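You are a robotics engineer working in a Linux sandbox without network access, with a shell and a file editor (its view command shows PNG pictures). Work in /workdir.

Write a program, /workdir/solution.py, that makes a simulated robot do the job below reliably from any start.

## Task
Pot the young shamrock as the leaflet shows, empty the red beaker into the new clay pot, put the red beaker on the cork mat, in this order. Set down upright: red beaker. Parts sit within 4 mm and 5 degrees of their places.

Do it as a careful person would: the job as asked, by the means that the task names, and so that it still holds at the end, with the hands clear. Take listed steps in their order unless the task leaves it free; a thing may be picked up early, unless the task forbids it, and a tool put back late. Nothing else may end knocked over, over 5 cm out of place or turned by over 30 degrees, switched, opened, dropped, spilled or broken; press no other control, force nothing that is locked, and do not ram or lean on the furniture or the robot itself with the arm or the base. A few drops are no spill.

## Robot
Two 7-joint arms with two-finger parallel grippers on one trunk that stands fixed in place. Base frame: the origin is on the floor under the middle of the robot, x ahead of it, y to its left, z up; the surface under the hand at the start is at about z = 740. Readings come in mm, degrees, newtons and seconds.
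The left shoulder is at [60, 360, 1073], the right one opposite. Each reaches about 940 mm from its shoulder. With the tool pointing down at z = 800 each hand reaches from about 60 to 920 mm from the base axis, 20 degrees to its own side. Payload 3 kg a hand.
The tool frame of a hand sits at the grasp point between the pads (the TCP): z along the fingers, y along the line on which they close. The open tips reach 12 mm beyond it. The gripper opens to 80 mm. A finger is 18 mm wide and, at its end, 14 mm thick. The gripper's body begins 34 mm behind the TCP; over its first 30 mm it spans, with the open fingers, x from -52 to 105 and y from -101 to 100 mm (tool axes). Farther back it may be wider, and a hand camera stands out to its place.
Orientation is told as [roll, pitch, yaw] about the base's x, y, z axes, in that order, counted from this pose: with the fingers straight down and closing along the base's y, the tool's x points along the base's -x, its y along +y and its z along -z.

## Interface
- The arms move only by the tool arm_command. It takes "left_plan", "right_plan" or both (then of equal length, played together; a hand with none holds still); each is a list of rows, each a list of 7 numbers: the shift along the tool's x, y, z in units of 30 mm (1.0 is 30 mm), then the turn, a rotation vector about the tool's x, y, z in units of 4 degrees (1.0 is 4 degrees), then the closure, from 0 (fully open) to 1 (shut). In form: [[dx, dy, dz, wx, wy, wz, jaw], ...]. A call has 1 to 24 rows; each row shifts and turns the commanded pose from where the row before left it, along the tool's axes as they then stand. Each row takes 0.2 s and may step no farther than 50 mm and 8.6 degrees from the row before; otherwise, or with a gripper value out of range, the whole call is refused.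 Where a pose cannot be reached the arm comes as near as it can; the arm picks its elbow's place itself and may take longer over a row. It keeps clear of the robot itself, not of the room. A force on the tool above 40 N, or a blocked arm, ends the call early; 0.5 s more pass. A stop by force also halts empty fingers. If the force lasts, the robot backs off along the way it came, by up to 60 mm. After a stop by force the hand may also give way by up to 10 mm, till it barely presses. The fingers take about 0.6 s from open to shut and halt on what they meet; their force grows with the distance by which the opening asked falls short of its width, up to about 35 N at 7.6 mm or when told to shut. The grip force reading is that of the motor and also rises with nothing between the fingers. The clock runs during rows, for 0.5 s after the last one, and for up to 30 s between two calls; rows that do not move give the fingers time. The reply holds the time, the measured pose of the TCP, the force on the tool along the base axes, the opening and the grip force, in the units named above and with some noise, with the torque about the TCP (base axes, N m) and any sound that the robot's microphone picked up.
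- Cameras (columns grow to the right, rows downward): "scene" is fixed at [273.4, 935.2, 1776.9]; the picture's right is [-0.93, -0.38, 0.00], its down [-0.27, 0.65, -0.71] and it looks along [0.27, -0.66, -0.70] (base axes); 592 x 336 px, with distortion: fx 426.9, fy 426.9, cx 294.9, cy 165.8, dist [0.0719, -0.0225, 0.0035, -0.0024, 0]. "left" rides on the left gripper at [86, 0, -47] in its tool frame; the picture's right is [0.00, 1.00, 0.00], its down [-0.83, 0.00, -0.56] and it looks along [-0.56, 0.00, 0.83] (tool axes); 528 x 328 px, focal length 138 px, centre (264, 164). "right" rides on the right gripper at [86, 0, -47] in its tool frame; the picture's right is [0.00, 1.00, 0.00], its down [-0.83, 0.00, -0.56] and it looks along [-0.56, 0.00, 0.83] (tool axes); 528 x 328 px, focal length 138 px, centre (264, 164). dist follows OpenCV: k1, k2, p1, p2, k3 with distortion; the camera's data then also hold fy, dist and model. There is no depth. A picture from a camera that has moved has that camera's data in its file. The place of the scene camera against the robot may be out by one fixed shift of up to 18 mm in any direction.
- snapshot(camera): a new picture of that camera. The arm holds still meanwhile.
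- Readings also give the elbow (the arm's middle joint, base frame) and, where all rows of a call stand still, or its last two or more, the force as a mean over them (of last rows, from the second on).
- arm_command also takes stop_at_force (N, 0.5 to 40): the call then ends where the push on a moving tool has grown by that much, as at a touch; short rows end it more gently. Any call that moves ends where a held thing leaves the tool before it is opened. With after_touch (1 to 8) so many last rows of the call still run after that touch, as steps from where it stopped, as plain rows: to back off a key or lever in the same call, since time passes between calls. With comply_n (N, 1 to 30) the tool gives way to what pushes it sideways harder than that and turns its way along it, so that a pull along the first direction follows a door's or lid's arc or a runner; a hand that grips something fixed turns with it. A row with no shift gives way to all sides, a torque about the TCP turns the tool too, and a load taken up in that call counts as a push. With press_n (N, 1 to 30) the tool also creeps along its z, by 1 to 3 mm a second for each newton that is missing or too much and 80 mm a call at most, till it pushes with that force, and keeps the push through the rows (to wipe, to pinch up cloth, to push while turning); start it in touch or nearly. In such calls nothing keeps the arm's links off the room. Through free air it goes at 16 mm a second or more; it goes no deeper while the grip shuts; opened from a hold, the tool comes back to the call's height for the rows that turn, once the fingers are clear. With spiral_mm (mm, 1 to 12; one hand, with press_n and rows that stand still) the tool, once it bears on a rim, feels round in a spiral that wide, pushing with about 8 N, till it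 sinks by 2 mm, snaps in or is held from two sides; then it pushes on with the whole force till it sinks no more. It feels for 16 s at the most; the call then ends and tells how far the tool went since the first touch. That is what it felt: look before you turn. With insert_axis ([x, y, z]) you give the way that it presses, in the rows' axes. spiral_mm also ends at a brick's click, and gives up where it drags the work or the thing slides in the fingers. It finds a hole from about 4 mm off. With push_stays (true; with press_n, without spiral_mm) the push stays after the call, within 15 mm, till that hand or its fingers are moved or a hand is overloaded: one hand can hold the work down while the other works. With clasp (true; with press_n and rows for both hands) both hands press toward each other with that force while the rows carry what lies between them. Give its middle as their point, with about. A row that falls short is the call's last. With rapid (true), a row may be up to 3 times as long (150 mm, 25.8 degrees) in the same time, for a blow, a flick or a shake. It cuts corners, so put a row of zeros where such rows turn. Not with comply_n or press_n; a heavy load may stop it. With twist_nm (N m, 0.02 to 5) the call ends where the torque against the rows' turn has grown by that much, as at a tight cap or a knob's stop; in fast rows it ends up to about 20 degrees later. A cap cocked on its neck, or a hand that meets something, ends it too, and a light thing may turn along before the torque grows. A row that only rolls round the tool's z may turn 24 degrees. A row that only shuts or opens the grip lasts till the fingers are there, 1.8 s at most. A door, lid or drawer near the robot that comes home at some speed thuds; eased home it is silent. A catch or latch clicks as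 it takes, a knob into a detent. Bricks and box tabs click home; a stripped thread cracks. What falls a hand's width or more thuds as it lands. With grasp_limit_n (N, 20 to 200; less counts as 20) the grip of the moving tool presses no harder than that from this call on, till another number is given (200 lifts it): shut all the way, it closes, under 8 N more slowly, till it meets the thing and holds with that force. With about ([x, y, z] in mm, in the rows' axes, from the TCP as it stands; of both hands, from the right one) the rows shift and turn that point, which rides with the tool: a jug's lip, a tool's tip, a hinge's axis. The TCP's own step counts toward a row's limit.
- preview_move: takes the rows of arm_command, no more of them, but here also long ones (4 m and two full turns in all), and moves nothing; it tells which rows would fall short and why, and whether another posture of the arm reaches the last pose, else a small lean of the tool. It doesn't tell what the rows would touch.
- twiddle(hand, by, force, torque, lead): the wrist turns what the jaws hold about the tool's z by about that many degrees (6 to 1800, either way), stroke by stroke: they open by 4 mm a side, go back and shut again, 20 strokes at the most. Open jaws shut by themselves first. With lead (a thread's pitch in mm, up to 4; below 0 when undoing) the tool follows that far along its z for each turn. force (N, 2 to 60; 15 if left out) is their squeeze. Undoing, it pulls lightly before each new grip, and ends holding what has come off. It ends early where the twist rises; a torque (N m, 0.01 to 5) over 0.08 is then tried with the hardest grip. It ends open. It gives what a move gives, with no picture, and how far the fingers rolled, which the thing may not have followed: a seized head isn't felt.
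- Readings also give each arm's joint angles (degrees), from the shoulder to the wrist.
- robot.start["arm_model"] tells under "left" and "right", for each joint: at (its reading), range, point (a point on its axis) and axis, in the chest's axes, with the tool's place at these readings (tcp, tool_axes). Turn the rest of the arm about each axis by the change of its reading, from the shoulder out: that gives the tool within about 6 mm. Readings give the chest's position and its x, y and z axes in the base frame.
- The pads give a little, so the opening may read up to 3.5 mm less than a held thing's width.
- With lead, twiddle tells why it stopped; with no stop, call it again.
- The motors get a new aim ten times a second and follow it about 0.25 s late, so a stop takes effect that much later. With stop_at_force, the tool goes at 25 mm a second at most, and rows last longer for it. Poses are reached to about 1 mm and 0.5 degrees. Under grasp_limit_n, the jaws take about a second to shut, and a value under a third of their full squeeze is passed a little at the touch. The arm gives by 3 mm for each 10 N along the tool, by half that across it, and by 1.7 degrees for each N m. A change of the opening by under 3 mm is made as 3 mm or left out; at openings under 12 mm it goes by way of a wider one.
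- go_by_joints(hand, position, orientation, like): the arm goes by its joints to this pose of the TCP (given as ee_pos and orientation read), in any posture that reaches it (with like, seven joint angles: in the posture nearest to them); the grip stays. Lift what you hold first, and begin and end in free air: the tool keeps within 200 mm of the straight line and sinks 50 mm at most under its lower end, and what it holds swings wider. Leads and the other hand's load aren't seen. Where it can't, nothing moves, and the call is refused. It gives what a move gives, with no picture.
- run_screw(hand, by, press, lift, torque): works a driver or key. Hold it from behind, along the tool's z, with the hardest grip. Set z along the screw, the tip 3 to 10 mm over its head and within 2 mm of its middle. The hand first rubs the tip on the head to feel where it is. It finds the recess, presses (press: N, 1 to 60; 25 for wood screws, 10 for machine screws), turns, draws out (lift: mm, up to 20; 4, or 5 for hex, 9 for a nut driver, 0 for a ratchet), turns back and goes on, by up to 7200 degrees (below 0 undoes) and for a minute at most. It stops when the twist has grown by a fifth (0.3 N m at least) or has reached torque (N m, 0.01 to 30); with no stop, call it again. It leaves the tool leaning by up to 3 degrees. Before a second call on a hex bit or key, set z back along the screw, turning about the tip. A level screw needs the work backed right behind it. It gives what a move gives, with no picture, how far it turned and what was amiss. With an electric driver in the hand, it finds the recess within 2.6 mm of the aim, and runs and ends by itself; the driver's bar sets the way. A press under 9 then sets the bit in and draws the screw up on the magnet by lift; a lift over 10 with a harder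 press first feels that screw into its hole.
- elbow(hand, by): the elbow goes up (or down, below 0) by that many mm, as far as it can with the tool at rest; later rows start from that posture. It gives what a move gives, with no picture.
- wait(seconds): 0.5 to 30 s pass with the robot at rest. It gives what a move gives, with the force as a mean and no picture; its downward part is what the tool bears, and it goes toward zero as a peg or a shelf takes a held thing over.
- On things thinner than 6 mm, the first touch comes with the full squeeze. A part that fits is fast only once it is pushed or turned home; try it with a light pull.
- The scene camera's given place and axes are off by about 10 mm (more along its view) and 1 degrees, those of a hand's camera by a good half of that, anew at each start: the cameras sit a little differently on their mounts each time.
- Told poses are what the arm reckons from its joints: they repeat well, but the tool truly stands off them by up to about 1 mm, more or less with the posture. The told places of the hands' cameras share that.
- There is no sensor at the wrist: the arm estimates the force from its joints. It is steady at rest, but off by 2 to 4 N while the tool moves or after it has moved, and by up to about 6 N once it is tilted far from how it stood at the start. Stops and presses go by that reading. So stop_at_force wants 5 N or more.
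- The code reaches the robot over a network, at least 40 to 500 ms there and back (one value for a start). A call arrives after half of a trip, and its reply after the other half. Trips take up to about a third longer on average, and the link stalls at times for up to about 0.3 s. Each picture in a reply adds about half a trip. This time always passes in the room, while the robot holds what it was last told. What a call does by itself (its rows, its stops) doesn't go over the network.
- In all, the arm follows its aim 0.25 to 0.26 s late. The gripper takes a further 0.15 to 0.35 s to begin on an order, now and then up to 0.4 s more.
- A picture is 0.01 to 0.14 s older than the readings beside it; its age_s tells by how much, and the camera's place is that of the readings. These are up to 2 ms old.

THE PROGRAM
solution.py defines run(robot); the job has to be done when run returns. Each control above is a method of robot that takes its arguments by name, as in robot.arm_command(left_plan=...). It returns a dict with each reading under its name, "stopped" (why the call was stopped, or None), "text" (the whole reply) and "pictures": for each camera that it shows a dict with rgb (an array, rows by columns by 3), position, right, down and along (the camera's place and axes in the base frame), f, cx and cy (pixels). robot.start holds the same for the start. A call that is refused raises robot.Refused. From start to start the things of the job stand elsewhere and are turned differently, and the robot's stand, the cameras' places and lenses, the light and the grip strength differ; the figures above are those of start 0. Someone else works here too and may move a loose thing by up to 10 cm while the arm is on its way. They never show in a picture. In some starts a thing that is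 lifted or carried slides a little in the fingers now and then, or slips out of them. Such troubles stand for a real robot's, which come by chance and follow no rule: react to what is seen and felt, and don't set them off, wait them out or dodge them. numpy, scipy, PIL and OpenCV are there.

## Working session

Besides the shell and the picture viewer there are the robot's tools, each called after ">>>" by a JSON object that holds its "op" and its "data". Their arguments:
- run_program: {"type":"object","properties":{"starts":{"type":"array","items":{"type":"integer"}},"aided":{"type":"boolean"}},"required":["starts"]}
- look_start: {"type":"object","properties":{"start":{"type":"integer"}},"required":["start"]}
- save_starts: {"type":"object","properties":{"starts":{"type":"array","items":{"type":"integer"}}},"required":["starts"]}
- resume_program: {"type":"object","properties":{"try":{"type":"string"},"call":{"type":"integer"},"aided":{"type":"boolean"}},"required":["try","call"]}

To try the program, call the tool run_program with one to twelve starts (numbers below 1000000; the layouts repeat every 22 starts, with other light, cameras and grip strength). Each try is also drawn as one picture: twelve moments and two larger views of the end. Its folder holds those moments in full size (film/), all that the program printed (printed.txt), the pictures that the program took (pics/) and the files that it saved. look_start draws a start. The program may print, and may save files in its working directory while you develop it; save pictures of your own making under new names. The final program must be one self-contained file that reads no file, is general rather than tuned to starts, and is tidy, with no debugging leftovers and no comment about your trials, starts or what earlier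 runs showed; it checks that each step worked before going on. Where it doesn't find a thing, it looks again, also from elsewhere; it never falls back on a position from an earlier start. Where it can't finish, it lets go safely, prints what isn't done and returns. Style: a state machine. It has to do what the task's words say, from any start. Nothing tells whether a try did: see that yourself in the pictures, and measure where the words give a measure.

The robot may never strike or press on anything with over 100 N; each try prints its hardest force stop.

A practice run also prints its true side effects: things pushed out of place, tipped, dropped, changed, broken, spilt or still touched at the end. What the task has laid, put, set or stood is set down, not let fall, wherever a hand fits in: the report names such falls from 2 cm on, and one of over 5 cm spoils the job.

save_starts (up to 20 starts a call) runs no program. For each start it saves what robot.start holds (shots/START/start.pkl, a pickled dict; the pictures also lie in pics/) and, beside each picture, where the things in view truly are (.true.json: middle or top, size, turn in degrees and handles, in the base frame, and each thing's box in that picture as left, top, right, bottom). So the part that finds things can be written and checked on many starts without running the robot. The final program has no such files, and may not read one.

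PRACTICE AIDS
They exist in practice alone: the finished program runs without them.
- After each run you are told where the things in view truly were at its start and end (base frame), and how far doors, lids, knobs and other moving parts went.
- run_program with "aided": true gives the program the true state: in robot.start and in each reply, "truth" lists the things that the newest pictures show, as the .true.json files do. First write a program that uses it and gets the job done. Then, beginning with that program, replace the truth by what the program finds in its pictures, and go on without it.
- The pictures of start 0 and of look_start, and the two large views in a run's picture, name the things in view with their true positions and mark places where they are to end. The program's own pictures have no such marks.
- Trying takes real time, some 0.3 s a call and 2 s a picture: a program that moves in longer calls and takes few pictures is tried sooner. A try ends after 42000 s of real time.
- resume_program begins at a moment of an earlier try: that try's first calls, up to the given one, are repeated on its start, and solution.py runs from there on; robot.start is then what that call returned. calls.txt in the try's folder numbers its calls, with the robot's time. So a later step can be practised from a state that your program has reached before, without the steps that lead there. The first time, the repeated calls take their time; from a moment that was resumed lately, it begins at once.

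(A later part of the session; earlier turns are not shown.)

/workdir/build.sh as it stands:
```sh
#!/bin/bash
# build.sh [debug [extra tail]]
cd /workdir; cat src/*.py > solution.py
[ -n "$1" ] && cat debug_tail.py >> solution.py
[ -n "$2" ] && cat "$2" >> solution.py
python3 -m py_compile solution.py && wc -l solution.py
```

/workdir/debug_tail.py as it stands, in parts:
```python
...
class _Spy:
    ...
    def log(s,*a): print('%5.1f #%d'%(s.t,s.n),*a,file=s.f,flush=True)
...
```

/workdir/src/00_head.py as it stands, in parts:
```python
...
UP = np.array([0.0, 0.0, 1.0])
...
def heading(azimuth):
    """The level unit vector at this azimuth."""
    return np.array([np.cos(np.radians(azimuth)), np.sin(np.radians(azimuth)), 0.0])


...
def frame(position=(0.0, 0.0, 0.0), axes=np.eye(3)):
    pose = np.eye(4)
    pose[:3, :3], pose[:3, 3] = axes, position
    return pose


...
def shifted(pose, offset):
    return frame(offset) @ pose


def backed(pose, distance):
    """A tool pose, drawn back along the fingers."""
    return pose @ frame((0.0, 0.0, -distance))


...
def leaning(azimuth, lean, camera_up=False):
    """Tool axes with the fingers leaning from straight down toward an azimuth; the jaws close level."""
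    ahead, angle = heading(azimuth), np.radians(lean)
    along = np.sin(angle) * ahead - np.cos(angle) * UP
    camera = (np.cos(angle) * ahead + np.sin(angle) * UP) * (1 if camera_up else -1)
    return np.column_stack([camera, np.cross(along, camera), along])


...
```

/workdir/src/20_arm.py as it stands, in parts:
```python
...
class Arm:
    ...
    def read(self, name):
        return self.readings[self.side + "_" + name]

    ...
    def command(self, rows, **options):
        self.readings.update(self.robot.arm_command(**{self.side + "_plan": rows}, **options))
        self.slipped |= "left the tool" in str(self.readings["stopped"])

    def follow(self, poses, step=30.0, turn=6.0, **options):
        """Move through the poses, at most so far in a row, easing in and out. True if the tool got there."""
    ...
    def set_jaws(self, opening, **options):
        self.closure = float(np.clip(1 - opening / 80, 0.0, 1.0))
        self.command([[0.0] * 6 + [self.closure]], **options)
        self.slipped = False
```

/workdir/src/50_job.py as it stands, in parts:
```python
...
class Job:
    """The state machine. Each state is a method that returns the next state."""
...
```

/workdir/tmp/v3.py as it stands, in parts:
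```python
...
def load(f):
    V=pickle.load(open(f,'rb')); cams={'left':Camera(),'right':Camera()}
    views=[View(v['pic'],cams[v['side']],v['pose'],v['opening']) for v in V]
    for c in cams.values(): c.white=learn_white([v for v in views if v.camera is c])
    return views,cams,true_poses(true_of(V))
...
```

```bash
cd /workdir; cat src/50_job.py
```

```text
# --------------------------------------------------------------------------------------------------------- job

# The steps in their order, each with the thing that it is aimed at.
BEARERS = {"saucer": "stand", "pot": "saucer", "drainage disc": "pot", "coir disc": "pot", "shamrock": "pot",
           "label": "stand", "soil": "pot", "beaker": "mat"}

# Where the left camera surveys the table from, with the hand's azimuth and lean; the right one mirrors it.
SURVEY = (((570, 330, 1080), 0, -8), ((700, 400, 1050), -80, -15), ((600, 60, 1080), -15, -15),
          ((720, -10, 1040), 75, -10), ((550, 200, 1010), -25, 12))
PARKED = (430.0, 480.0, 1120.0)
LANDMARKS = ("saucer", "pot", "beaker", "stand", "mat")
TALL = ("saucer", "pot", "shamrock", "label", "beaker")
TOUCH = 7.0


class Stuck(Exception):
    """The job cannot go on."""


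class Job:
    """The state machine. Each state is a method that returns the next state."""

    def __init__(self, robot):
        self.robot, self.readings = robot, dict(robot.start)
        self.arms = [Arm(robot, side, self.readings) for side in ("left", "right")]
        self.cameras = {arm: Camera() for arm in self.arms}
        self.world, self.ground, self.doubted = World(), None, set()
        self.todo, self.flaws, self.tries, self.stumbles = list(BEARERS), [], dict.fromkeys(BEARERS, 0), 0
        self.arm = self.name = self.transfer = self.asides = self.held = self.delivery = None

    def run(self):
        state = self.survey
        try:
            while state:
                state = state()
        except (Stuck, self.robot.Refused) as reason:
            print("Stopped:", reason)
            self.give_up()
        for arm in self.arms:
            self.park(arm)
        for line in self.flaws + [step + ": not done" for step in self.todo]:
            print(line)

    # States

    def survey(self):
        """Look over the table with both hands, calibrate their cameras and find every thing."""
        views = self.sweep()
        for camera in self.cameras.values():
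            camera.white = learn_white([view for view in views if view.camera is camera])
        for name in LANDMARKS:
            self.world[name] = search(name, views, self.world, margin=12)[0]
        fit(views, self.world, dict.fromkeys(LANDMARKS, RESTING), (8, 6, 4, 3, 2, 1.5), tuple(self.cameras.values()))
        missing = [name for name in [*SEARCHES, "drainage disc"] if not self.find(name, views)]
        for name in missing:
            self.world.pop(name, None)
        for name in missing:
            if name != "leaflet" and not self.seek(name):
                raise Stuck("cannot find the " + name)
        turns = [self.world["stand"] @ upright(yaw=yaw) for yaw in (0, 180)]
        self.world["stand"] = max(turns, key=lambda pose: darkness(views, self.world, apply(pose, SLOT[None])))
        self.ground = cv2.convexHull(np.vstack([apply(pose, SHAPES[name].skin)[:, :2]
                                                for name, pose in self.world.items()]).astype(np.float32))
        if not self.examine("shamrock"):
            self.doubted.add("shamrock")
        return self.locate

    def locate(self):
        """Find again whatever is not where it was thought to be; what bears other things comes first."""
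        for name in sorted(self.doubted, key=list(SHAPES).index):
            if not self.seek(name):
                raise Stuck("cannot find the " + name)
        self.doubted.clear()
        return self.judge

    def judge(self):
        """A step is done when its thing has been seen in its place; one that is nearly there is tried again."""
        step = self.todo[0]
        if step != "soil":
            miss = np.linalg.norm(place_of(self.world[step] - self.seat()))
            final = miss < 20 and (step.endswith("disc") or self.tries[step] > 5)
            if miss < (15 if step == "beaker" else 4 if final or step == "saucer" else 2.5):
                self.todo.pop(0)
            elif final:
                self.flaws.append("%s: %.0f mm off its place" % (self.todo.pop(0), miss))
        return self.choose if self.todo else None

    def choose(self):
        """Plan the next transfer: the next step itself, or one that makes room for it."""
        step = self.todo[0]
        self.tries[step] += 1
        if self.tries[step] > 10:
            raise Stuck("too many tries at the " + step)
        goals = self.goals()
        if step == "saucer" and not workable(self.arms, self.world, self.world["stand"]):
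            self.transfer = plan_stand(self.arms, self.world, self.ground)
        else:
            loose = [name for name in reversed(self.todo) if name not in ("soil", "label")]
            self.transfer = plan_step(self.arms, step.replace("soil", "beaker"), goals, self.world, self.ground, loose)
        if not self.transfer:
            raise Stuck("no way to handle the " + step)
        self.arm, self.name = self.transfer.arm, self.transfer.name
        self.asides = None if self.transfer.goals is goals else self.transfer.goals
        self.world[self.name] = self.transfer.start
        return self.approach

    def approach(self):
        """Bring the open jaws round the thing by stages, looking at each whether it is still there."""
        arm, name, grip = self.arm, self.name, self.transfer.grip
        before, opening = backed(grip, STANDOFF), HANDLING[name].gap
        rise = max(0.0, SHAPES[name].height + 12 - apply(before, gripper_points(opening))[:, 2].min())
        stages = densified([shifted(before, UP * rise), before, grip][int(rise < 5):], step=30)
        if not self.travel(arm, self.world[name] @ stages[0], self.transfer.joints, opening):
            return self.recover
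        for stage in [*stages[1:], grip]:
            view = self.look(arm)
            self.watch(view)
            if (self.doubted or not self.confirm(name, view)
                    or not arm.follow([self.world[name] @ stage], step=10, stop_at_force=TOUCH)):
                return self.recover
        return self.grasp

    def grasp(self):
        """Close the jaws and lift; their opening and the camera tell whether the thing is held."""
        arm, handling = self.arm, HANDLING[self.name]
        arm.set_jaws(0, grasp_limit_n=handling.squeeze)
        if not handling.widths[0] < arm.opening < handling.widths[1]:
            return self.recover
        self.held, self.stumbles = inverse(arm.pose) @ self.world[self.name], 0
        if arm.follow([shifted(arm.pose, UP * 24)], step=8) and self.weigh_up(self.look(arm)):
            return self.carry
        return self.recover

    def carry(self):
        """Take the thing to just above its goal, and correct that by sight until both agree."""
        arm, name = self.arm, self.name
        for looks in range(5):
            start = arm.pose @ self.held
            self.delivery = plan_delivery(arm, name, start, self.goals() if self.asides is None else self.asides,
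                                          self.world)
            if not self.delivery:
                return self.divert
            if not arm.follow(self.delivery.path @ inverse(self.held), step=25, turn=5):
                return self.recover
            distance, angle = apart(start, shifted(self.delivery.path[-1], UP * (start - self.delivery.path[-1])[2, 3]))
            if looks and distance < 2.5 and angle < 2:
                break
            view = self.look(arm)
            if not self.weigh_up(view):
                return self.recover
            hidden = name == "beaker" and not looks
            if self.asides is None and (hidden or not self.confirm(BEARERS[self.todo[0]], view)):
                base = "mat" if self.todo[0] == "beaker" else "stand"
                if not self.seek(base):
                    self.doubted.add(base)
                    return self.divert
                if name == "saucer" and not workable(self.arms, self.world, self.world["stand"]):
                    return self.divert
        return self.pour if len(self.delivery.goal) > 1 else self.set_down

    def divert(self):
        """The goal cannot be reached with this grip: head for a free spot."""
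        if self.asides is not None and len(self.asides) > 24:
            raise Stuck("nowhere to put the " + self.name)
        self.asides = self.free_places()
        return self.carry

    def pour(self):
        """Tip the beaker slowly with its lip between the leaves and the rim, and right it again."""
        arm, tools = self.arm, self.delivery.goal @ inverse(self.held)
        emptied = arm.follow(tools[:4], step=15, turn=4) and arm.follow(tools[4:], step=5, turn=1)
        if emptied:
            self.robot.wait(seconds=1.0)
            self.todo.pop(0)
        reached = np.argmin([apart(arm.pose, tool)[1] for tool in tools])
        if arm.follow(tools[reached::-1], step=15, turn=5) and self.weigh_up(self.look(arm)):
            return self.carry
        return self.recover

    def set_down(self):
        """Lower the thing until it rests, let go and draw back."""
        arm, name, handling = self.arm, self.name, HANDLING[self.name]
        goal = self.delivery.goal[0]
        tool = goal @ inverse(self.held)
        overshoot = 0.0 if handling.drop and self.asides is None or name == "shamrock" else 1.5
        arm.follow([shifted(tool, UP * -overshoot)], step=5, stop_at_force=TOUCH)
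        if name == "label" and (arm.pose - tool)[2, 3] > 3:
            arm.command([[0.0] * 6 + [arm.closure]], press_n=8, spiral_mm=4,
                        insert_axis=(-arm.pose[2, :3]).tolist())
        if not self.holding():
            return self.recover
        if (arm.pose - tool)[2, 3] > 4 and self.tries[self.todo[0]] < 8:
            self.tries[self.todo[0]] += 1
            arm.follow([shifted(arm.pose, UP * 20)], step=10)
            return self.carry
        self.world[name] = shifted(goal, UP * ((TABLE if self.asides is not None else self.seat()[2, 3]) - goal[2, 3]))
        self.release()
        return self.check

    def check(self):
        """Measure where the thing has come to rest."""
        bearers = [] if self.asides is not None else ["mat" if self.name == "beaker" else "stand"]
        if not self.examine(self.name, *bearers):
            self.doubted.add(self.name)
        return self.locate

    def recover(self):
        """A move was cut short. With the thing still in hand, find another way; else draw back and look again."""
        if self.holding():
            self.stumbles += 1
            if self.stumbles < 5:
                return self.carry if self.stumbles < 3 else self.divert
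        self.let_go()
        self.doubted.add(self.name)
        return self.locate

    # What the states share: goals

    def seat(self):
        """The place of the thing of the present step; the stack is kept to the middle of what bears it."""
        step = self.todo[0]
        if step not in SEATS:
            return shifted(self.world["mat"], UP * SHAPES["mat"].height)
        seat = self.world["stand"] @ SEATS[step]
        below = [] if step == "label" else self.placed()[step != "pot":]
        centres = [place_of(seat)] + [place_of(self.world[part]) for part in below]
        return shifted(seat, ((np.min(centres, axis=0) + np.max(centres, axis=0)) / 2 - place_of(seat)) * (1, 1, 0))

    def placed(self):
        return [part for part in SEATS if part not in self.todo]

    def goals(self):
        return pourings(self.world["pot"]) if self.todo[0] == "soil" else placings(self.todo[0], self.seat())

    def free_places(self):
        """The goals of putting the held thing aside."""
        world = self.world.moved(self.name, self.arm.pose @ self.held)
        return np.concatenate([spins(frame(spot))[:, None]
                               for spot in spread_spots([self.arm], self.name, world, self.ground, False)])

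    # Looking

    def look(self, arm):
        picture = self.robot.snapshot(camera=arm.side)["pictures"][arm.side]
        load = World({self.name: arm.pose @ self.held} if self.held is not None and arm is self.arm else {})
        return View(picture, self.cameras[arm], arm.pose, arm.opening, load)

    def sweep(self):
        """Pictures of the whole table."""
        views = []
        for arm in self.arms:
            for eye, azimuth, lean in SURVEY:
                axes = leaning(azimuth * arm.outward, lean)
                tool = frame(np.multiply(eye, (1, arm.outward, 1)) - axes @ LENS, axes)
                self.travel(arm, tool, arm.chain.solve(tool[None])[0][0])
                views.append(self.look(arm))
        return views

    def look_from(self, eye, target):
        """A picture from a given place, as a list that is empty if no hand gets there."""
        for arm in sorted(self.arms, key=lambda arm: (arm is not self.arm, -arm.outward * target[1])):
            choice = plan_view(arm, eye, target, self.world)
            if choice and self.travel(arm, *choice):
                return [self.look(arm)]
        return []

    def find(self, name, views, region=TABLE_REGION, base=TABLE):
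        """Search the views for a thing that stands at some height. True if it is found."""
        if name == "drainage disc":
            result = fit_holes(views, region, base)
            found = result.support > 0.65
        else:
            pose, score = search(name, views, self.world, LEAFLET_REGION if name == "leaflet" else region, base)
            pose = shifted(pose, UP * 7 * (name == "label" and base == TABLE))
            result = fit(views, self.world.moved(name, pose), {name: RESTING})[name]
            found = score > 0.3 and (result.support > SURE or name in ("shamrock", "leaflet"))
        if found:
            self.note(name, result.pose)
        return found

    def note(self, name, pose):
        """Enter a thing's new pose, and take along what belongs to it."""
        if name == "stand" and name in self.world:
            pose = pose @ upright(yaw=180 * (abs(wrapped(yaw_of(pose) - yaw_of(self.world[name]))) > 90))
        if name in ROUND and name in self.world:
            pose = upright(*place_of(pose), yaw_of(self.world[name]))
        stack = ["stand"] + self.placed()
        if name in stack and name in self.world:
            change = pose @ inverse(self.world[name])
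            self.world.update({part: change @ self.world[part] for part in stack})
        if name == "label" and (name not in self.world or apart(self.world[name], self.world["block"])[0] < 10):
            self.world["block"] = shifted(pose, UP * -7)
        self.world[name] = pose

    def confirm(self, name, view):
        """False if a view shows that a thing is not where it is thought to be; else its pose is refined."""
        result = measure(name, view, self.world.without(*view.load))
        if result.count < FEW or name == "shamrock" and result.pose[2, 3] > TABLE + 20:
            return True
        if np.linalg.norm(place_of(result.pose - self.world[name])) > 7:
            return False
        if result.support > (0.7 if name == "stand" else SURE):
            self.note(name, result.pose)
            return True
        # An outline that stays faint after the thing has been found again and again is just hard to see.
        return result.support > GONE and self.tries[self.todo[0]] > 2

    def watch(self, view):
        """Doubt the tall things on the table that a view shows to be gone."""
        for name in set(TALL) - set(self.placed()) - {self.name}:
            if np.linalg.norm(place_of(self.world[name]) - view.eye) < 400:
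                result = fit_leaves(view, self.world) if name == "shamrock" else measure(name, view, self.world)
                if result.count >= FEW and result.support < GONE:
                    self.doubted.add(name)

    def examine(self, name, *bearers):
        """Measure a thing, and those that bear it, from close above. True if it is about where it was thought."""
        foot = place_of(self.world[name])
        eye = foot + UP * (FOLIAGE_EYE if name == "shamrock" else SHAPES[name].height + 190)
        for view in self.look_from(eye - 130 * self.world[name][:3, 1] * (name == "label"), foot):
            self.watch(view)
            self.doubted.update(bearer for bearer in bearers if not self.confirm(bearer, view))
            result = (fit_foliage(view, self.world[name]) if name == "shamrock"
                      else measure(name, view, self.world, RESTING))
            if result.support > SURE:
                self.note(name, result.pose)
                return True
        return False

    def seek(self, name):
        """Look for a thing round its last place, then all over the table. True if it is found."""
        def found(views, region, base=TABLE):
            return views and self.find(name, views, region, base) and (name != "shamrock" or self.examine(name))

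        if name in self.world:
            views = []
            for side in (1, -1):
                views += self.look_round(place_of(self.world[name]), side)
                result = measure(name, views[-1], self.world) if views and name != "shamrock" else None
                if result and result.count >= FEW and result.support > 0.75:
                    self.note(name, result.pose)
                    return True
            last = self.world[name]
            if (last[2, 3] > TABLE + 3 and found(views, surroundings(last, 140), last[2, 3])
                    or found(views, surroundings(last, 240))):
                return True
        return self.held is None and found(self.sweep(), TABLE_REGION)

    def look_round(self, target, side):
        """A picture of a place from one side, as a list that is empty if no hand gets there."""
        if self.held is None:
            return self.look_from(target + (-130, 70 * side, 320), target)
        arm = self.arm
        delivery = plan_peek(arm, self.name, arm.pose @ self.held, target, side, self.world)
        return [self.look(arm)] if delivery and arm.follow(delivery.path @ inverse(self.held)) else []

    def weigh_up(self, view):
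        """Measure how the thing sits in the hand. False if it is not there."""
        name, handling = self.name, HANDLING[self.name]
        if not self.holding():
            return False
        # The shamrock hangs loosely, and stands up on its foot again when it is let go.
        pivot = view.load[name] if name == "shamrock" else view.tool
        result = measure(name, view, view.load, handling.play, pivot)
        if result.support > SURE:
            standing = upright(*place_of(result.pose), yaw_of(view.load[name]))
            self.held = inverse(view.tool) @ (standing if name == "shamrock" else result.pose)
        return True

    # Moving

    def travel(self, arm, tool, joints, opening=80):
        """Take an empty hand to a pose, straight if that is free and else from above. True if it got there."""
        for other in self.arms:
            if other is not arm:
                self.park(other)
        self.arm, arm.closure = arm, 1 - opening / 80
        way = densified([arm.pose, tool])
        posture = passable(arm, arm.joints, way, self.world)
        if (posture is None or posture_change(posture, joints) > 0.8
                or self.world.clearance(way, gripper_points(80), 40.0).min() < 25):
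            high = aloft(tool)
            arm.follow([aloft(arm.pose)])
            posture = passable(arm, joints, [tool, high], World())
            if posture is None or not arm.swing(high, posture):
                return False
            return arm.follow([shifted(tool, UP * min(90, (high - tool)[2, 3]))]) and arm.follow(
                [tool], step=8, stop_at_force=TOUCH)
        return arm.follow([tool], step=45, turn=8)

    def park(self, arm):
        tool = frame(np.multiply(PARKED, (1, arm.outward, 1)), POINTING_DOWN)
        if apart(arm.pose, tool)[0] > 20:
            arm.follow([aloft(arm.pose)])
            arm.swing(tool, arm.chain.solve(tool[None])[0][0])

    def release(self):
        """Open the jaws, only just at first so that they do not fling the thing, and draw back."""
        arm, handling = self.arm, HANDLING[self.name]
        if arm.closure == 1:
            arm.set_jaws(min(arm.opening + 2.6, handling.release))
            arm.set_jaws(handling.release)
        if self.name == "shamrock":
            arm.set_jaws(80)
        self.held = None
        arm.follow([backed(arm.pose, STANDOFF)], step=10)

    def let_go(self):
        """Lower whatever is still held until it rests, open the jaws and draw back."""
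        if self.held is not None:
            load = self.arm.pose @ self.held
            self.world[self.name] = self.world.settled(self.name, load)
            if self.holding():
                self.arm.follow([shifted(self.arm.pose, UP * (self.world[self.name] - load)[2, 3])], step=5,
                                stop_at_force=TOUCH)
        self.release()

    def holding(self):
        return (self.held is not None and not self.arm.slipped
                and self.arm.opening > HANDLING[self.name].widths[0] - 2)

    def give_up(self):
        """Put whatever is still held down on a free spot."""
        if self.holding():
            load = self.arm.pose @ self.held
            delivery = plan_delivery(self.arm, self.name, load, self.free_places(), self.world)
            if delivery:
                self.arm.follow(delivery.path @ inverse(self.held))
            self.let_go()


def run(robot):
    Job(robot).run()
```

```bash
cd /workdir; cat debug_tail.py; cat lg.sh; cat ed.py; cat /tmp/x_rel.py; cat /tmp/sum.py; cat show.py; cat mkresume.py
```

```text
import pickle as _pk, traceback as _tb, time as _time
_NAMES={'wooden pot stand':'stand','yellow name label':'label','glazed saucer':'saucer','new clay pot':'pot','drainage disc':'drainage disc','coir disc':'coir disc','young shamrock':'shamrock','red beaker':'beaker','cork mat':'mat','little label block':'block','leaflet':'leaflet'}
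class _Spy:
    def __init__(s,r):
        s.r=r; s.start=r.start; s.Refused=r.Refused; s.T={}; s.t=0; s.job=None; s.f=open('log.txt','w'); s.n=0; s.views=0; s.take(r.start,'start',{})
    def log(s,*a): print('%5.1f #%d'%(s.t,s.n),*a,file=s.f,flush=True)
    def take(s,rep,what,kw):
        s.t=rep.get('time_s',s.t); j=s.job
        if rep.get('stopped'): s.log('   STOP',what,str(rep['stopped'])[:90])
        txt=rep.get('text','')
        for line in txt.split('\n'):
            if any(w in line.lower() for w in ('sound','heard','short','spiral','felt')): s.log('   TEXT',line[:5],line[line.find('can:')+4:][:110] if 'can:' in line else line[:160],np.round(rep.get(j.arm.side+'_joint angles',0)) if j and j.arm else '')
        for t in rep.get('truth') or []:
            k=_NAMES.get(t['name'])
            if not k or 'centre' not in t: continue
            o=s.T.get(k); s.T[k]=t
            if o and j and not (j.name==k and j.arm and j.arm.closure==1):
                d=np.subtract(t['centre'],o['centre'])
                if np.linalg.norm(d[:2])>2.5: s.log('   MOVED',k,o['centre'],d,'yaw',t['yaw']-o['yaw'],'tilt',t['tilt'],what,'tcp',np.round(place_of(j.arm.pose)-o['centre']) if j.arm else '', '->',np.round(np.subtract(rep.get(j.arm.side+'_ee_pos',(0,0,0)),o['centre'])) if j.arm else '')
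    def __getattr__(s,n):
        f=getattr(s.r,n)
        def g(**k):
            s.n+=1
            try: rep=f(**k)
            except s.Refused as e: s.log('   REFUSED',n,str(e)[:150]); raise
            s.take(rep,n,k); return rep
        return g
    def err(s,k,P):
        t=s.T.get(k)
        if not t or P is None: return '?'
        h={'shamrock':23,'leaflet':0}.get(k,SHAPES[k].height/2); d=apply(P,UP[None]*h)[0]-t['centre']
        per={'stand':360,'mat':90,'label':360,'shamrock':360}.get(k)
        return 'e(%.1f,%.1f,%.1f'%tuple(d)+(' y%.0f'%((yaw_of(P)-t['yaw']+per/2)%per-per/2) if per else '')+(' t%.0f/%d'%(tilt_of(P),t['tilt']) if t['tilt'] or tilt_of(P)>.5 else '')+')'
    def miss(s,k):
        if k not in s.T or 'stand' not in s.T: return ''
        b=s.T['mat' if k=='beaker' else 'stand']; t=s.T[k]; P=upright(*b['centre'][:2],740,b['yaw'])@SEATS.get(k,np.eye(4))
        return 'TRUEMISS (%.1f,%.1f) z%d tilt%d'%(*((t['centre']-place_of(P))@P[:3,:3])[:2],t['foot_top_z'][0],t['tilt'])
def run(robot):
    S=_Spy(robot); job=S.job=Job(S); G=globals(); last={}
    def wrapf(n):
        f=G[n]
        def g(*a,**k):
            r=f(*a,**k); last[n]=r; return r
        G[n]=g
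    for n in ('fit','fit_foliage','search','measure','fit_holes'): wrapf(n)
    def F(k,w='measure'):
        r=last.get('fit',{}).get(k) if w=='fit' else last.get(w); return 's%.2f/%d %s'%(r.support,r.count,S.err(k,r.pose)) if r else ''
    def wrap(n,after):
        f=getattr(job,n)
        def g(*a,**k):
            t0=_time.process_time(); r=f(*a,**k); m=after(r,*a)
            if m is not None: S.log(n,m,'(%.0fs cpu)'%(_time.process_time()-t0) if n=='choose' else '')
            return r
        g.__name__=n; setattr(job,n,g)
    def looked(v,arm):
        S.views+=1
        if SAVE: _pk.dump(dict(rgb=v.rgb.astype(np.uint8),told=v.told,f=v.focal,c=v.centre,tool=v.tool,opening=v.opening,joints=arm.joints,load=dict(v.load),mount=v.camera.mount,white=v.camera.white,side=arm.side,world=dict(job.world),truth=dict(S.T)),open('v%03d.pkl'%S.views,'wb'))
    wrap('look',looked)
    nm=lambda r:getattr(r,'__name__',r)
    wrap('survey',lambda r:' '.join(k[:4]+S.err(k,p) for k,p in job.world.items() if k!='leaflet')+' mounts %s'%[np.round(place_of(c.mount),1).tolist() for c in job.cameras.values()])
    wrap('choose',lambda r:r and '== %s: %s %s grip%d cost%.0f %s'%(job.todo[0],job.name,job.arm.side,[np.allclose(g.tool,job.transfer.grip) for g in HANDLING[job.name].grips].index(True),job.transfer.cost,'' if job.asides is None else 'ASIDE %s'%np.round(place_of(job.asides[0,0]))))
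    for n in ('approach','carry','divert','pour','recover'): wrap(n,lambda r:'-> '+nm(r) if nm(r) in('recover','divert','choose') else None)
    def slid():
        t=S.T.get(job.name); n=inverse(job.transfer.grip); h={'shamrock':23}.get(job.name,SHAPES[job.name].height/2)
        return np.round(apply(inverse(job.arm.pose),np.array([t['centre']]))[0]-apply(n,UP[None]*h)[0],1) if t else ''
    wrap('grasp',lambda r:'open %.1f -> %s intool %s'%(job.arm.opening,nm(r),slid()))
    wrap('set_down',lambda r:'-> %s goal z%.0f %s'%(nm(r),job.delivery.goal[0,2,3],S.miss(job.name)))
    wrap('judge',lambda r:job.name and '%s %s todo %d %s'%(job.name,S.miss(job.name),len(job.todo),job.flaws or ''))
    wrap('confirm',lambda r,k,v:'v%d %s %s %s'%(S.views,k,r,F(k)))
    wrap('weigh_up',lambda r,v:'v%d %s o%.1f prior%s %s'%(S.views,r,v.opening,S.err(job.name,v.load[job.name]),F(job.name)))
    wrap('examine',lambda r,k,*a:'v%d %s %s '%(S.views,k,r)+('%.2f %s'%(last['fit_foliage'].support,S.err(k,last['fit_foliage'].pose)) if k=='shamrock' and 'fit_foliage' in last else F(k)))
    wrap('find',lambda r,k,*a:None if r and job.ground is None else 'v%d %s %s %.2f %s'%(S.views,k,r,last['search'][1],F(k,'fit_holes' if k[0]=='d' else 'fit')))
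    wrap('seek',lambda r,k:'v%d %s %s %s'%(S.views,k,bool(r),S.err(k,job.world.get(k))))
    wrap('watch',lambda r,v:'v%d doubted %s'%(S.views,job.doubted) if job.doubted else None)
    wrap('travel',lambda r,*a:None if r else 'FAILED')
    rel=job.release
    def release():
        k=job.name
        if not job.holding() or not job.delivery: return rel()
        cen=lambda:np.array(S.T[k]['centre'],float)
        g=place_of(job.delivery.goal[0])+UP*{'shamrock':23}.get(k,SHAPES[k].height/2); a=cen(); t=S.T[k]['tilt']; o=job.arm.opening; P=job.arm.pose; rel(); b=cen()
        y=unit(P[:3,1]*(1,1,0)); ax=np.column_stack([np.cross(UP,y),y,UP])
        S.log('REL',k[:4],'g%d'%[np.allclose(x.tool,job.transfer.grip) for x in HANDLING[k].grips].index(True),'o%.1f t%d'%(o,t),*np.round((a-g)@ax,1),'>',*np.round((b-g)@ax,1))
    job.release=release
    HOOK(job,S)
    try: job.run()
    except Exception: S.log(_tb.format_exc()); print(_tb.format_exc()[-300:])
    S.log('END todo',job.todo,job.flaws,' '.join(k[:4]+' '+S.miss(k)[9:] for k in list(SEATS)+['beaker']))
SAVE=True
def HOOK(job,S): pass
#!/bin/bash
# lg.sh runprefix [extra exclude] [width]: condensed logs
for d in /workdir/runs/$1*; do echo "### $(basename $d)"; grep -v -E "confirm .* True|weigh_up v[0-9]+ True|examine .* True|STOP arm_command stopped in row .*changed by as much|set_down -> check|grasp open .* carry|survey|judge None|REL ${2:+|$2}" $d/log.txt | sed 's/^ *[0-9.]* //; s/TRUEMISS //; s/ (.s cpu)//; s/  */ /g; s/ tilt0//g' | cut -c1-${3:-150}; done
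def sub(f,*pairs):
    p='/workdir/'+f; s=open(p).read()
    for a,b in zip(pairs[::2],pairs[1::2]):
        assert s.count(a)==1,(s.count(a),a[:80]); s=s.replace(a,b)
    open(p,'w').write(s)
def method(f,name,new):
    import re
    p='/workdir/'+f; s=open(p).read()
    m=list(re.finditer(r'^( *)def %s\(.*?(?=^\1(?:def |@|# |class |[A-Z_]+ = )|^\S|\Z)'%name,s,re.S|re.M)); assert len(m)==1,(name,len(m))
    old=m[0].group(0); tail=old[len(old.rstrip('\n')):]
    open(p,'w').write(s[:m[0].start()]+(new.strip('\n')+tail if new else '')+s[m[0].end():])

def run(robot):
    S=_Spy(robot); job=Job(S); arm=job.arms[0]; rng=np.random.default_rng(1)
    def cen(k): return np.array(S.T[k]['centre'],float)
    def foot(k): return upright(*cen(k)[:2],740)
    first=True
    k='saucer'; home=cen(k)
    for mode in ['two14','one14','one18','one10','tilt','tiltone','away']*5:
        G=HANDLING[k].grips[0].tool; P=foot(k)@upright(yaw=95+rng.uniform(-15,15)); tool=P@G; arm.closure=1-22/80
        if first: arm.follow([shifted(tool,UP*120)]); S.snapshot(camera='left'); first=False
        if not arm.follow([backed(tool,30),tool],step=12): S.log('unreach'); continue
        arm.set_jaws(0,grasp_limit_n=200); o=arm.opening; c=cen(k); d=np.clip(home-c,-8,8)*(1,1,0)+rng.uniform(-.5,.5,3)*(1,1,0)
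        arm.follow([shifted(arm.pose,UP*24+d)],step=8); t=S.T[k]['tilt']; out=unit(place_of(tool-P)*(1,1,0)); side=np.cross(UP,out)
        c=cen(k); tt=(6 if mode[:4]=='tilt' else 0)-t
        R=frame(c)@frame(axes=turning(-side*tt))@frame(-c); goalz=753.2+(7.2 if mode[:4]=='tilt' else 13)
        arm.follow([shifted(R@arm.pose,UP*(goalz-c[2]))],step=6); a=cen(k); t=S.T[k]['tilt']
        if mode in('two14','tilt'): arm.set_jaws(arm.opening+2.6); arm.set_jaws(14)
        elif mode=='away': arm.set_jaws(arm.opening+2.6); arm.follow([shifted(arm.pose,out*3)]); arm.set_jaws(14)
        else: arm.set_jaws({'one18':18,'one10':10}.get(mode,14))
        arm.follow([backed(arm.pose,30)],step=10); b=cen(k)
        S.log('DROP sauc',mode,'%.1f'%o,t,a[2],*np.round([(b-a)@out,(b-a)@side],1))
    arm.follow([shifted(arm.pose,UP*150)])
    k='coir disc'; home=cen(k); first=True
    for l,ov,h in [(l,ov,h) for l in (14,22,30) for ov in (0,1,2) for h in (36,)]*9:
        c=cen(k); az=rng.uniform(-15,15)
        depth,fore={0:(4,0),1:(1,0),2:(7,0)}[ov]
        tool=backed(frame((c[0],c[1],740+13-depth)+heading(az)*fore,leaning(az,l)),10)
        if tool[2,3]-12*np.cos(np.radians(l))-9*np.sin(np.radians(l))<740.5: tool[2,3]=740.5+12*np.cos(np.radians(l))+9*np.sin(np.radians(l))
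        arm.closure=1-78/80
        if first: arm.follow([shifted(tool,UP*120)]); S.snapshot(camera='left'); first=False
        if not arm.follow([shifted(tool,UP*25),tool],step=12): S.log('unreach'); continue
        arm.set_jaws(0,grasp_limit_n=20); o=arm.opening
        arm.follow([shifted(arm.pose,UP*h+np.clip(home-c,-8,8)*(1,1,0)+rng.uniform(-.5,.5,3))],step=12); a=cen(k); P=arm.pose; tilt=S.T[k]['tilt']
        arm.set_jaws(o+2.6); arm.set_jaws(62); b=cen(k)
        S.log('DROP coir',l,ov,'%.1f'%o,tilt,*np.round([(b-a)@heading(az),(b-a)@heading(az+90)],1))
import sys,numpy as np,collections
G=collections.defaultdict(list)
for l in open(sys.argv[1]):
    w=l.split()
    if 'DROP' in w: i=w.index('DROP'); w=w[i+1:]; n=int(sys.argv[2]) if len(sys.argv)>2 else (2 if w[0]=='sauc' else 3); G[' '.join(w[:n])].append([float(x) for x in w[n:]])
    elif 'STOP' in w or 'unreach' in w: print(l[:100].strip())
for k,a in G.items():
    a=np.array(a); print(k,len(a),'mean',a.mean(0).round(1),'sd',a[:,-2:].std(0).round(1),'r',np.sort(np.hypot(*a[:,-2:].T)).round(0)[-4:])
# show.py run  v1:name[,name] v2:... -> tmp/a.png
import sys,glob,pickle; sys.path.insert(0,'/workdir')
for m in sorted(glob.glob('/workdir/src/*.py')): exec(open(m).read())
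from tools import up,save,sheet
def vload(run,i):
    d=pickle.load(open(glob.glob('/workdir/runs/%s*/v%03d.pkl'%(run,int(i)))[0],'rb')); c=Camera(); c.mount=d['mount']; c.white=d['white']
    T=d['told']; v=View(dict(rgb=d['rgb'],position=T[:3,3],right=T[:3,0],down=T[:3,1],along=T[:3,2],f=d['f'],cx=d['c'][0]+.5,cy=d['c'][1]+.5),c,d['tool'],d['opening'],World(d['load']))
    v.world=World(d['world']); v.world.update(v.load); v.truth=d['truth']; v.side=d['side']; return v
def overlay(v,W,names,k=2,crop=None):
    im=up(np.clip((v.rgb/255)**.75*255,0,255).astype(np.uint8),k).copy(); allu=[]
    for n in names:
        X,u,N=v.outline(n,W[n],W if n not in v.load else v.load); s,ok=v.edges(n,u,N,1.5); allu.append(v.project(apply(W[n],SHAPES[n].skin)))
        for p,o,t in zip(u,ok,s): cv2.circle(im,tuple(np.rint((p+.5)*k-.5).astype(int).tolist()),0 if k<3 else 1,(0,255,0) if o and abs(t)<.9 else (255,0,255),-1)
    if crop and allu:
        c=np.clip(np.median(allu[0],axis=0),crop,(528-crop,328-crop)).astype(int); im=im[(c[1]-crop)*k:(c[1]+crop)*k,(c[0]-crop)*k:(c[0]+crop)*k]
    return np.ascontiguousarray(im[::-1,::-1])
ALIAS={k[:4]:k for k in SHAPES}
if __name__=='__main__':
    ims=[]; k=1; crop=None; cols=3
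    for a in sys.argv[1:]:
        if a.startswith('k='): k=int(a[2:])
        elif a.startswith('crop='): crop=int(a[5:])
        elif a.startswith('cols='): cols=int(a[5:])
        elif '_' in a: run=a
        else:
            i,_,n=a.partition(':'); v=vload(run,i); ims.append(overlay(v,v.world,[ALIAS[x] for x in n.split(',') if x],k,crop))
    save('/workdir/tmp/a.png',sheet(ims,min(cols,len(ims))))
# mkresume.py run view first_todo -> prints tail that restores the job's state
import sys,pickle,glob,lib0
run,i,first=sys.argv[1],int(sys.argv[2]),sys.argv[3]; cams={}
for k in range(1,i+1):
    d=pickle.load(open('/workdir/runs/%s/v%03d.pkl'%(run,k),'rb')); cams[d['side']]=(d['mount'],d['white'])
    if k==11: g=d['world']
for k in range(i+1,200):
    if all(c[1] is not None for c in cams.values()): break
    e=pickle.load(open('/workdir/runs/%s/v%03d.pkl'%(run,k),'rb'))
    if cams[e['side']][1] is None: cams[e['side']]=(e['mount'],e['white'])
st=dict(cams={k:(m.tolist(),w.tolist()) for k,(m,w) in cams.items()},world={k:p.tolist() for k,p in d['world'].items()},g={k:p.tolist() for k,p in g.items()},side=d['side'],truth=d['truth'])
print('STATE=%r\nFIRST=%r\nMODEL=%r'%(st,first,lib0.MODEL))
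print('''
_J=Job.__init__
def _init(self,robot):
    robot.start.setdefault('arm_model',MODEL); robot.start.setdefault('chest position',[0,0,1072.9]); robot.start.setdefault('chest axes',np.eye(3).tolist())
    _J(self,robot); robot.T.update(STATE['truth'])
    if 'left_ee_pos' not in self.readings: self.readings.update(robot.wait(seconds=.5))
    for a in self.arms:
        self.cameras[a].mount,self.cameras[a].white=map(np.array,STATE['cams'][a.side])
        if a.side==STATE['side']: self.arm=a
    self.world=World({k:np.array(p) for k,p in STATE['world'].items()}); self.todo=self.todo[self.todo.index(FIRST):]
    self.ground=cv2.convexHull(np.vstack([apply(np.array(p),SHAPES[n].skin)[:,:2] for n,p in STATE['g'].items()]).astype(np.float32))
    self.survey=lambda:self.choose
Job.__init__=_init
''')
```

```bash
cd /workdir; ls runs | tail -20 | tr '\n' ' '; echo; grep -E "DROP coir" runs/045*/log.txt | awk '{r=sqrt($9*$9+$10*$10); if (r>2.5) print}' ; grep -E "disc" runs/044_start0/log.txt | cut -c1-140; cat > /tmp/lay.py <<'E'
import json,glob,numpy as np
for d in sorted(glob.glob('/workdir/shots/*'),key=lambda s:int(s.split('/')[-1])):
    n=int(d.split('/')[-1])
    if n>21: continue
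    T={}
    for f in glob.glob(d+'/**/*.true.json',recursive=True):
        j=json.load(open(f)); j=j if isinstance(j,list) else j.get('things',j)
        for t in j:
            if 'centre' in t: T[t['name']]=t['centre']
    r=lambda k:'%4.0f'%min(np.hypot(T[k][0]-60,T[k][1]-s) for s in(360,-360)) if k in T else '   ?'
    print(n,'drain',r('drainage disc'),T.get('drainage disc',[0,0])[:2],'coir',r('coir disc'),T.get('coir disc',[0,0])[:2],'stand',r('wooden pot stand'))
E
python3 /tmp/lay.py
```

```text
037_start4 037_start7 038_start3 038_start4 038_start7 039_start3 040_start3 041_start2 041_start3 041_start4 041_start7 042_start4 043_start3 044_start0 044_start1 044_start2 044_start5 044_start6 044_start7 045_start0 
371.0 #252 DROP coir 14 2 54.0 0 -9.9 7.1
378.6 #257 DROP coir 22 0 53.7 0 0.0 9.1
484.0 #322 DROP coir 30 1 53.1 0 -4.9 0.9
531.0 #352 DROP coir 22 1 52.8 0 2.2 3.6
586.9 #387 DROP coir 14 2 53.7 0 1.8 -10.9
653.8 #427 DROP coir 14 1 52.8 0 -0.7 3.1
768.2 #497 DROP coir 30 0 53.4 0 1.0 -3.0
823.8 #532 DROP coir 22 1 53.1 0 -3.5 9.6
879.1 #567 DROP coir 14 2 54.0 0 -1.0 4.4
943.9 #607 DROP coir 14 1 53.1 0 -2.1 4.0
984.4 #632 DROP coir 30 0 53.4 0 -0.4 -3.1
121.3 #73 choose == drainage disc: drainage disc left grip6 cost13  (2s cpu)
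136.5 #78 confirm v26 drainage disc True s0.92/3600 e(0.7,2.4,-0.5) 
139.6 #80 confirm v27 drainage disc True s0.83/3600 e(1.6,0.9,-0.5) 
141.2 #82 confirm v28 drainage disc True s0.63/3600 e(2.6,1.0,-0.5) 
174.6 #100 examine v32 drainage disc True s0.89/3600 e(2.1,0.2,-0.5) 
174.6 #100 judge drainage disc TRUEMISS (-0.9,-4.6) z759 tilt0 todo 5 ['drainage disc: 4 mm off its place'] 
174.6 #100 choose == coir disc: coir disc left grip6 cost13  (2s cpu)
188.4 #105 confirm v33 coir disc True s1.00/107 e(0.8,1.1,-1.0) 
190.3 #107 confirm v34 coir disc True s0.99/121 e(1.1,1.5,-1.0) 
191.9 #109 confirm v35 coir disc True s0.93/138 e(1.0,1.5,-1.0) 
210.5 #119    MOVED coir disc [814.0, -67.0, 806.0] [ -6.   7. -29.] yaw 1.0 tilt 0 arm_command tcp [-3.  2. 13.] -> [-4.  3. 13.]
224.1 #126 examine v38 coir disc True s0.98/92 e(1.3,0.4,-0.0) 
224.1 #126 judge coir disc TRUEMISS (-5.0,-8.2) z771 tilt0 todo 4 ['drainage disc: 4 mm off its place', 'coir disc: 9 mm off its place'] 
261.2 #148 judge shamrock TRUEMISS (-0.9,-4.6) z784 tilt0 todo 4 ['drainage disc: 4 mm off its place', 'coir disc: 9 mm off its place'] 
290.8 #168 judge shamrock TRUEMISS (-1.6,-2.8) z784 tilt0 todo 3 ['drainage disc: 4 mm off its place', 'coir disc: 9 mm off its place'] 
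321.9 #189 judge label TRUEMISS (-1.1,-0.2) z747 tilt0 todo 2 ['drainage disc: 4 mm off its place', 'coir disc: 9 mm off its place'] 
417.3 #242 judge beaker TRUEMISS (-0.1,-1.0) z746 tilt0 todo 0 ['drainage disc: 4 mm off its place', 'coir disc: 9 mm off its place'] 
421.1 #244 END todo [] ['drainage disc: 4 mm off its place', 'coir disc: 9 mm off its place'] sauc (1.4,0.5) z746 tilt0 pot (2.4,0.8) z752 t
0 drain  784 [842.0, 308.0] coir  559 [613.0, 445.0] stand  797
1 drain  536 [592.0, 293.0] coir  720 [780.0, 340.0] stand  814
2 drain  520 [569.0, 468.0] coir  647 [691.0, 504.0] stand  798
3 drain  727 [782.0, 441.0] coir  560 [615.0, 434.0] stand  761
4 drain  529 [583.0, 439.0] coir  659 [717.0, 411.0] stand  694
5 drain  531 [590.0, 386.0] coir  688 [742.0, 449.0] stand  817
6 drain  596 [587.0, -81.0] coir  742 [802.0, 365.0] stand  754
7 drain  606 [604.0, 92.0] coir  571 [615.0, 495.0] stand  807
8 drain  797 [805.0, 76.0] coir  865 [857.0, -25.0] stand  651
9 drain  656 [716.0, 345.0] coir  824 [884.0, 352.0] stand  651
10 drain  540 [599.0, 392.0] coir  786 [842.0, 442.0] stand  801
11 drain  588 [648.0, 360.0] coir  493 [553.0, 382.0] stand  812
12 drain  541 [594.0, 445.0] coir  688 [731.0, 514.0] stand  749
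13 drain  599 [653.0, 277.0] coir  812 [869.0, 288.0] stand  768
14 drain  552 [611.0, 332.0] coir  776 [835.0, 313.0] stand  772
15 drain  696 [755.0, 321.0] coir  571 [630.0, 384.0] stand  802
16 drain  541 [599.0, 312.0] coir  798 [852.0, 261.0] stand  766
17 drain  592 [642.0, 467.0] coir  743 [774.0, 154.0] stand  785
18 drain  714 [772.0, 415.0] coir  582 [633.0, 260.0] stand  762
19 drain  518 [566.0, 469.0] coir  861 [919.0, 421.0] stand  779
20 drain  509 [567.0, 405.0] coir  637 [696.0, 391.0] stand  787
21 drain  536 [592.0, 296.0] coir  845 [905.0, 375.0] stand  761
```

```bash
cd /workdir; cat > /tmp/x_rel2.py <<'E'

def run(robot):
    S=_Spy(robot); job=Job(S); arm=job.arms[0]; rng=np.random.default_rng(2)
    def cen(k): return np.array(S.T[k]['centre'],float)
    k='drainage disc'; first=True; home=cen(k)
    for l,mode in [(l,m) for l in (22,) for m in ('1.6','2.1','2.6','3.2','4.0','soft','ramp','one')]*16:
        c=cen(k); az=rng.uniform(-15,15); depth=5; h=36
        tool=backed(frame((c[0],c[1],740+12-depth),leaning(az,l)),10)
        tool[2,3]=max(tool[2,3],740.5+12*np.cos(np.radians(l))+9*np.sin(np.radians(l)))
        arm.closure=1-78/80
        if first: arm.follow([shifted(tool,UP*120)]); S.snapshot(camera='left'); first=False
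        if not arm.follow([shifted(tool,UP*25),tool],step=12): S.log('unreach'); continue
        arm.set_jaws(0,grasp_limit_n=20); o=arm.opening
        arm.follow([shifted(arm.pose,UP*h+np.clip(home-c,-8,8)*(1,1,0)+rng.uniform(-.5,.5,3))],step=12); a=cen(k); P=arm.pose; y0=S.T[k]['yaw']
        if a[2]<760: S.log('lost'); arm.set_jaws(70); continue
        if mode=='soft': arm.set_jaws(o+.6); S.log('soft',o,arm.opening,arm.read('grasp_force'),cen(k)-a); arm.set_jaws(arm.opening+3.1)
        elif mode=='ramp': arm.command([[0.]*6+[1-(o+x)/80] for x in np.arange(-2,4,.5)])
        elif mode=='one': arm.set_jaws(66)
        else: arm.set_jaws(o+float(mode))
        o1=arm.opening; m=cen(k)
        arm.set_jaws(62 if mode!='one' else 66); b=cen(k)
        S.log('DROP drai',l,mode,'%.1f %.1f'%(o,o1),m[2]-a[2],(S.T[k]['yaw']-y0+180)%360-180,*np.round([(b-a)@heading(az),(b-a)@heading(az+90)],1))
E
./build.sh debug /tmp/x_rel2.py
```

```text
1615 solution.py
```

>>> {"op": "run_program", "data": {"starts": [4], "aided": true}}

```text
start 4: the program ran to its end; ended at 1050 s after 658 calls; force stops 0; side effects: none; picture: runs/046_start4/film.png
truly, at the start (base frame, mm): wooden pot stand middle [677.0, 42.0, 750.0], turned -63.0 degrees; yellow name label middle [623.0, -138.0, 769.0], turned -99.0 degrees; glazed saucer middle [651.0, 270.0, 753.0], turned -168.0 degrees; new clay pot middle [854.0, 396.0, 783.0], turned 87.0 degrees; drainage disc middle [583.0, 439.0, 746.0], turned -116.0 degrees; coir disc middle [717.0, 411.0, 747.0], turned 50.0 degrees; young shamrock middle [745.0, -314.0, 763.0], turned 125.0 degrees; red beaker middle [787.0, -162.0, 810.0], turned 85.0 degrees; cork mat top [589.0, -290.0, 745.0], turned -87.0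 degrees; first young leaf tuft middle [722.0, -296.0, 830.0], turned to 0.0 degrees (shut -45.0, open 60.0); second young leaf tuft middle [723.0, -330.0, 834.0], turned to 0.0 degrees (shut -45.0, open 60.0); fifth young leaf tuft middle [754.0, -288.0, 834.0], turned to 0.0 degrees (shut -45.0, open 60.0); third young leaf tuft middle [754.0, -338.0, 838.0], turned to 0.0 degrees (shut -45.0, open 60.0); fourth young leaf tuft middle [772.0, -314.0, 836.0], turned to 0.0 degrees (shut -45.0, open 60.0); little label block middle [623.0, -138.0, 750.0], turned -99.0 degrees; cork mat middle [589.0, -290.0, 743.0], turned -87.0 degrees
truly, at the end (base frame, mm): wooden pot stand middle [677.0, 42.0, 750.0], turned -63.0 degrees; yellow name label middle [623.0, -138.0, 769.0], turned -99.0 degrees; glazed saucer middle [651.0, 270.0, 753.0], turned -168.0 degrees; new clay pot middle [854.0, 396.0, 783.0], turned 87.0 degrees; drainage disc middle [583.0, 439.0, 746.0], turned -116.0 degrees; coir disc middle [717.0, 411.0, 747.0], turned 50.0 degrees; young shamrock middle [745.0, -314.0, 763.0], turned 125.0 degrees; red beaker middle [787.0, -162.0, 810.0], turned 85.0 degrees; cork mat top [589.0, -290.0, 745.0], turned -87.0 degrees; first young leaf tuft middle [722.0, -296.0, 830.0], turned to 0.0 degrees (shut -45.0, open 60.0); second young leaf tuft middle [723.0, -330.0, 834.0], turned to 0.0 degrees (shut -45.0, open 60.0); fifth young leaf tuft middle [754.0, -288.0, 834.0], turned to 0.0 degrees (shut -45.0, open 60.0); third young leaf tuft middle [754.0, -338.0, 838.0], turned to 0.0 degrees (shut -45.0, open 60.0); fourth young leaf tuft middle [772.0, -314.0, 836.0], turned to 0.0 degrees (shut -45.0, open 60.0); little label block middle [623.0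, -138.0, 750.0], turned -99.0 degrees; cork mat middle [589.0, -290.0, 743.0], turned -87.0 degrees
truly, parts that move: first young leaf tuft turns from -45 (shut) to 60 (open) degrees: 0 at the start, 0 to 0 on the way, 0 at the end; second young leaf tuft turns from -45 (shut) to 60 (open) degrees: 0 at the start, 0 to 0 on the way, 0 at the end; fifth young leaf tuft turns from -45 (shut) to 60 (open) degrees: 0 at the start, 0 to 0 on the way, 0 at the end; third young leaf tuft turns from -45 (shut) to 60 (open) degrees: 0 at the start, 0 to 0 on the way, 0 at the end; fourth young leaf tuft turns from -45 (shut) to 60 (open) degrees: 0 at the start, 0 to 0 on the way, 0 at the end
```

```bash
cd /workdir; python3 /tmp/sum.py runs/046*/log.txt; grep DROP runs/046*/log.txt | awk '{r=sqrt($11*$11+$12*$12); if (r>2.5) print $5,$6,$7,$8,$9,$10,$11,$12}' | sort | head -40; grep "soft [0-9]" runs/046*/log.txt | grep -v DROP | head -5
```

```text
drai 22 1.6 16 mean [ 53.8  57.4 -35.9   0.   -0.   -0.1] sd [0.6 0.7] r [1. 1. 1. 2.]
drai 22 2.1 16 mean [ 53.8  57.5 -36.3  -0.1  -0.2  -0.2] sd [0.4 0.8] r [1. 1. 1. 2.]
drai 22 2.6 16 mean [ 53.9  57.  -36.1   0.    0.2   0.2] sd [0.6 0.5] r [1. 1. 1. 2.]
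drai 22 3.2 16 mean [ 53.8  56.8 -36.1   0.   -0.    0.1] sd [0.5 0.9] r [1. 1. 1. 3.]
drai 22 4.0 16 mean [ 53.9  57.8 -36.2  -0.1   0.1  -0.1] sd [0.8 1. ] r [1. 1. 2. 4.]
drai 22 soft 16 mean [ 53.8  57.4 -36.1   0.    0.2  -0.1] sd [0.7 0.8] r [1. 1. 1. 2.]
drai 22 ramp 16 mean [ 53.8  57.7 -36.    0.   -0.1   0.2] sd [0.6 0.6] r [1. 1. 1. 1.]
drai 22 one 16 mean [ 53.8  65.8 -36.2   0.   -0.   -0.2] sd [0.3 0.8] r [1. 1. 1. 2.]
22 3.2 54.0 57.0 -36.0 0.0 -0.1 3.0
22 4.0 54.0 58.1 -36.0 0.0 2.4 -2.7
 49.5 #31 soft 53.7 54.8 0.0 [  0.   0. -36.]
114.7 #72 soft 54.0 54.3 0.2 [ -1.   1. -37.]
181.6 #113 soft 54.0 55.1 0.0 [  0.   0. -36.]
245.2 #154 soft 54.0 54.0 0.0 [  2.  -1. -36.]
311.3 #195 soft 53.7 54.3 0.1 [  0.   1. -36.]
```

```bash
cd /workdir; sed -i "s/k='drainage disc'/k='coir disc'/; s/740+12-depth/740+13-depth/; s/DROP drai/DROP coir/; s/'1.6','2.1','2.6','3.2','4.0','soft','ramp','one')\]\*16/'2.6','soft','soft0','ramp','one')]*20/; s/^        elif mode=='ramp'/        elif mode=='soft0': arm.set_jaws(o+.1); S.log('soft0',o,arm.opening,arm.read('grasp_force'),cen(k)-a); arm.set_jaws(arm.opening+3.1)\n&/" /tmp/x_rel2.py; ./build.sh debug /tmp/x_rel2.py
```

```text
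1616 solution.py
```

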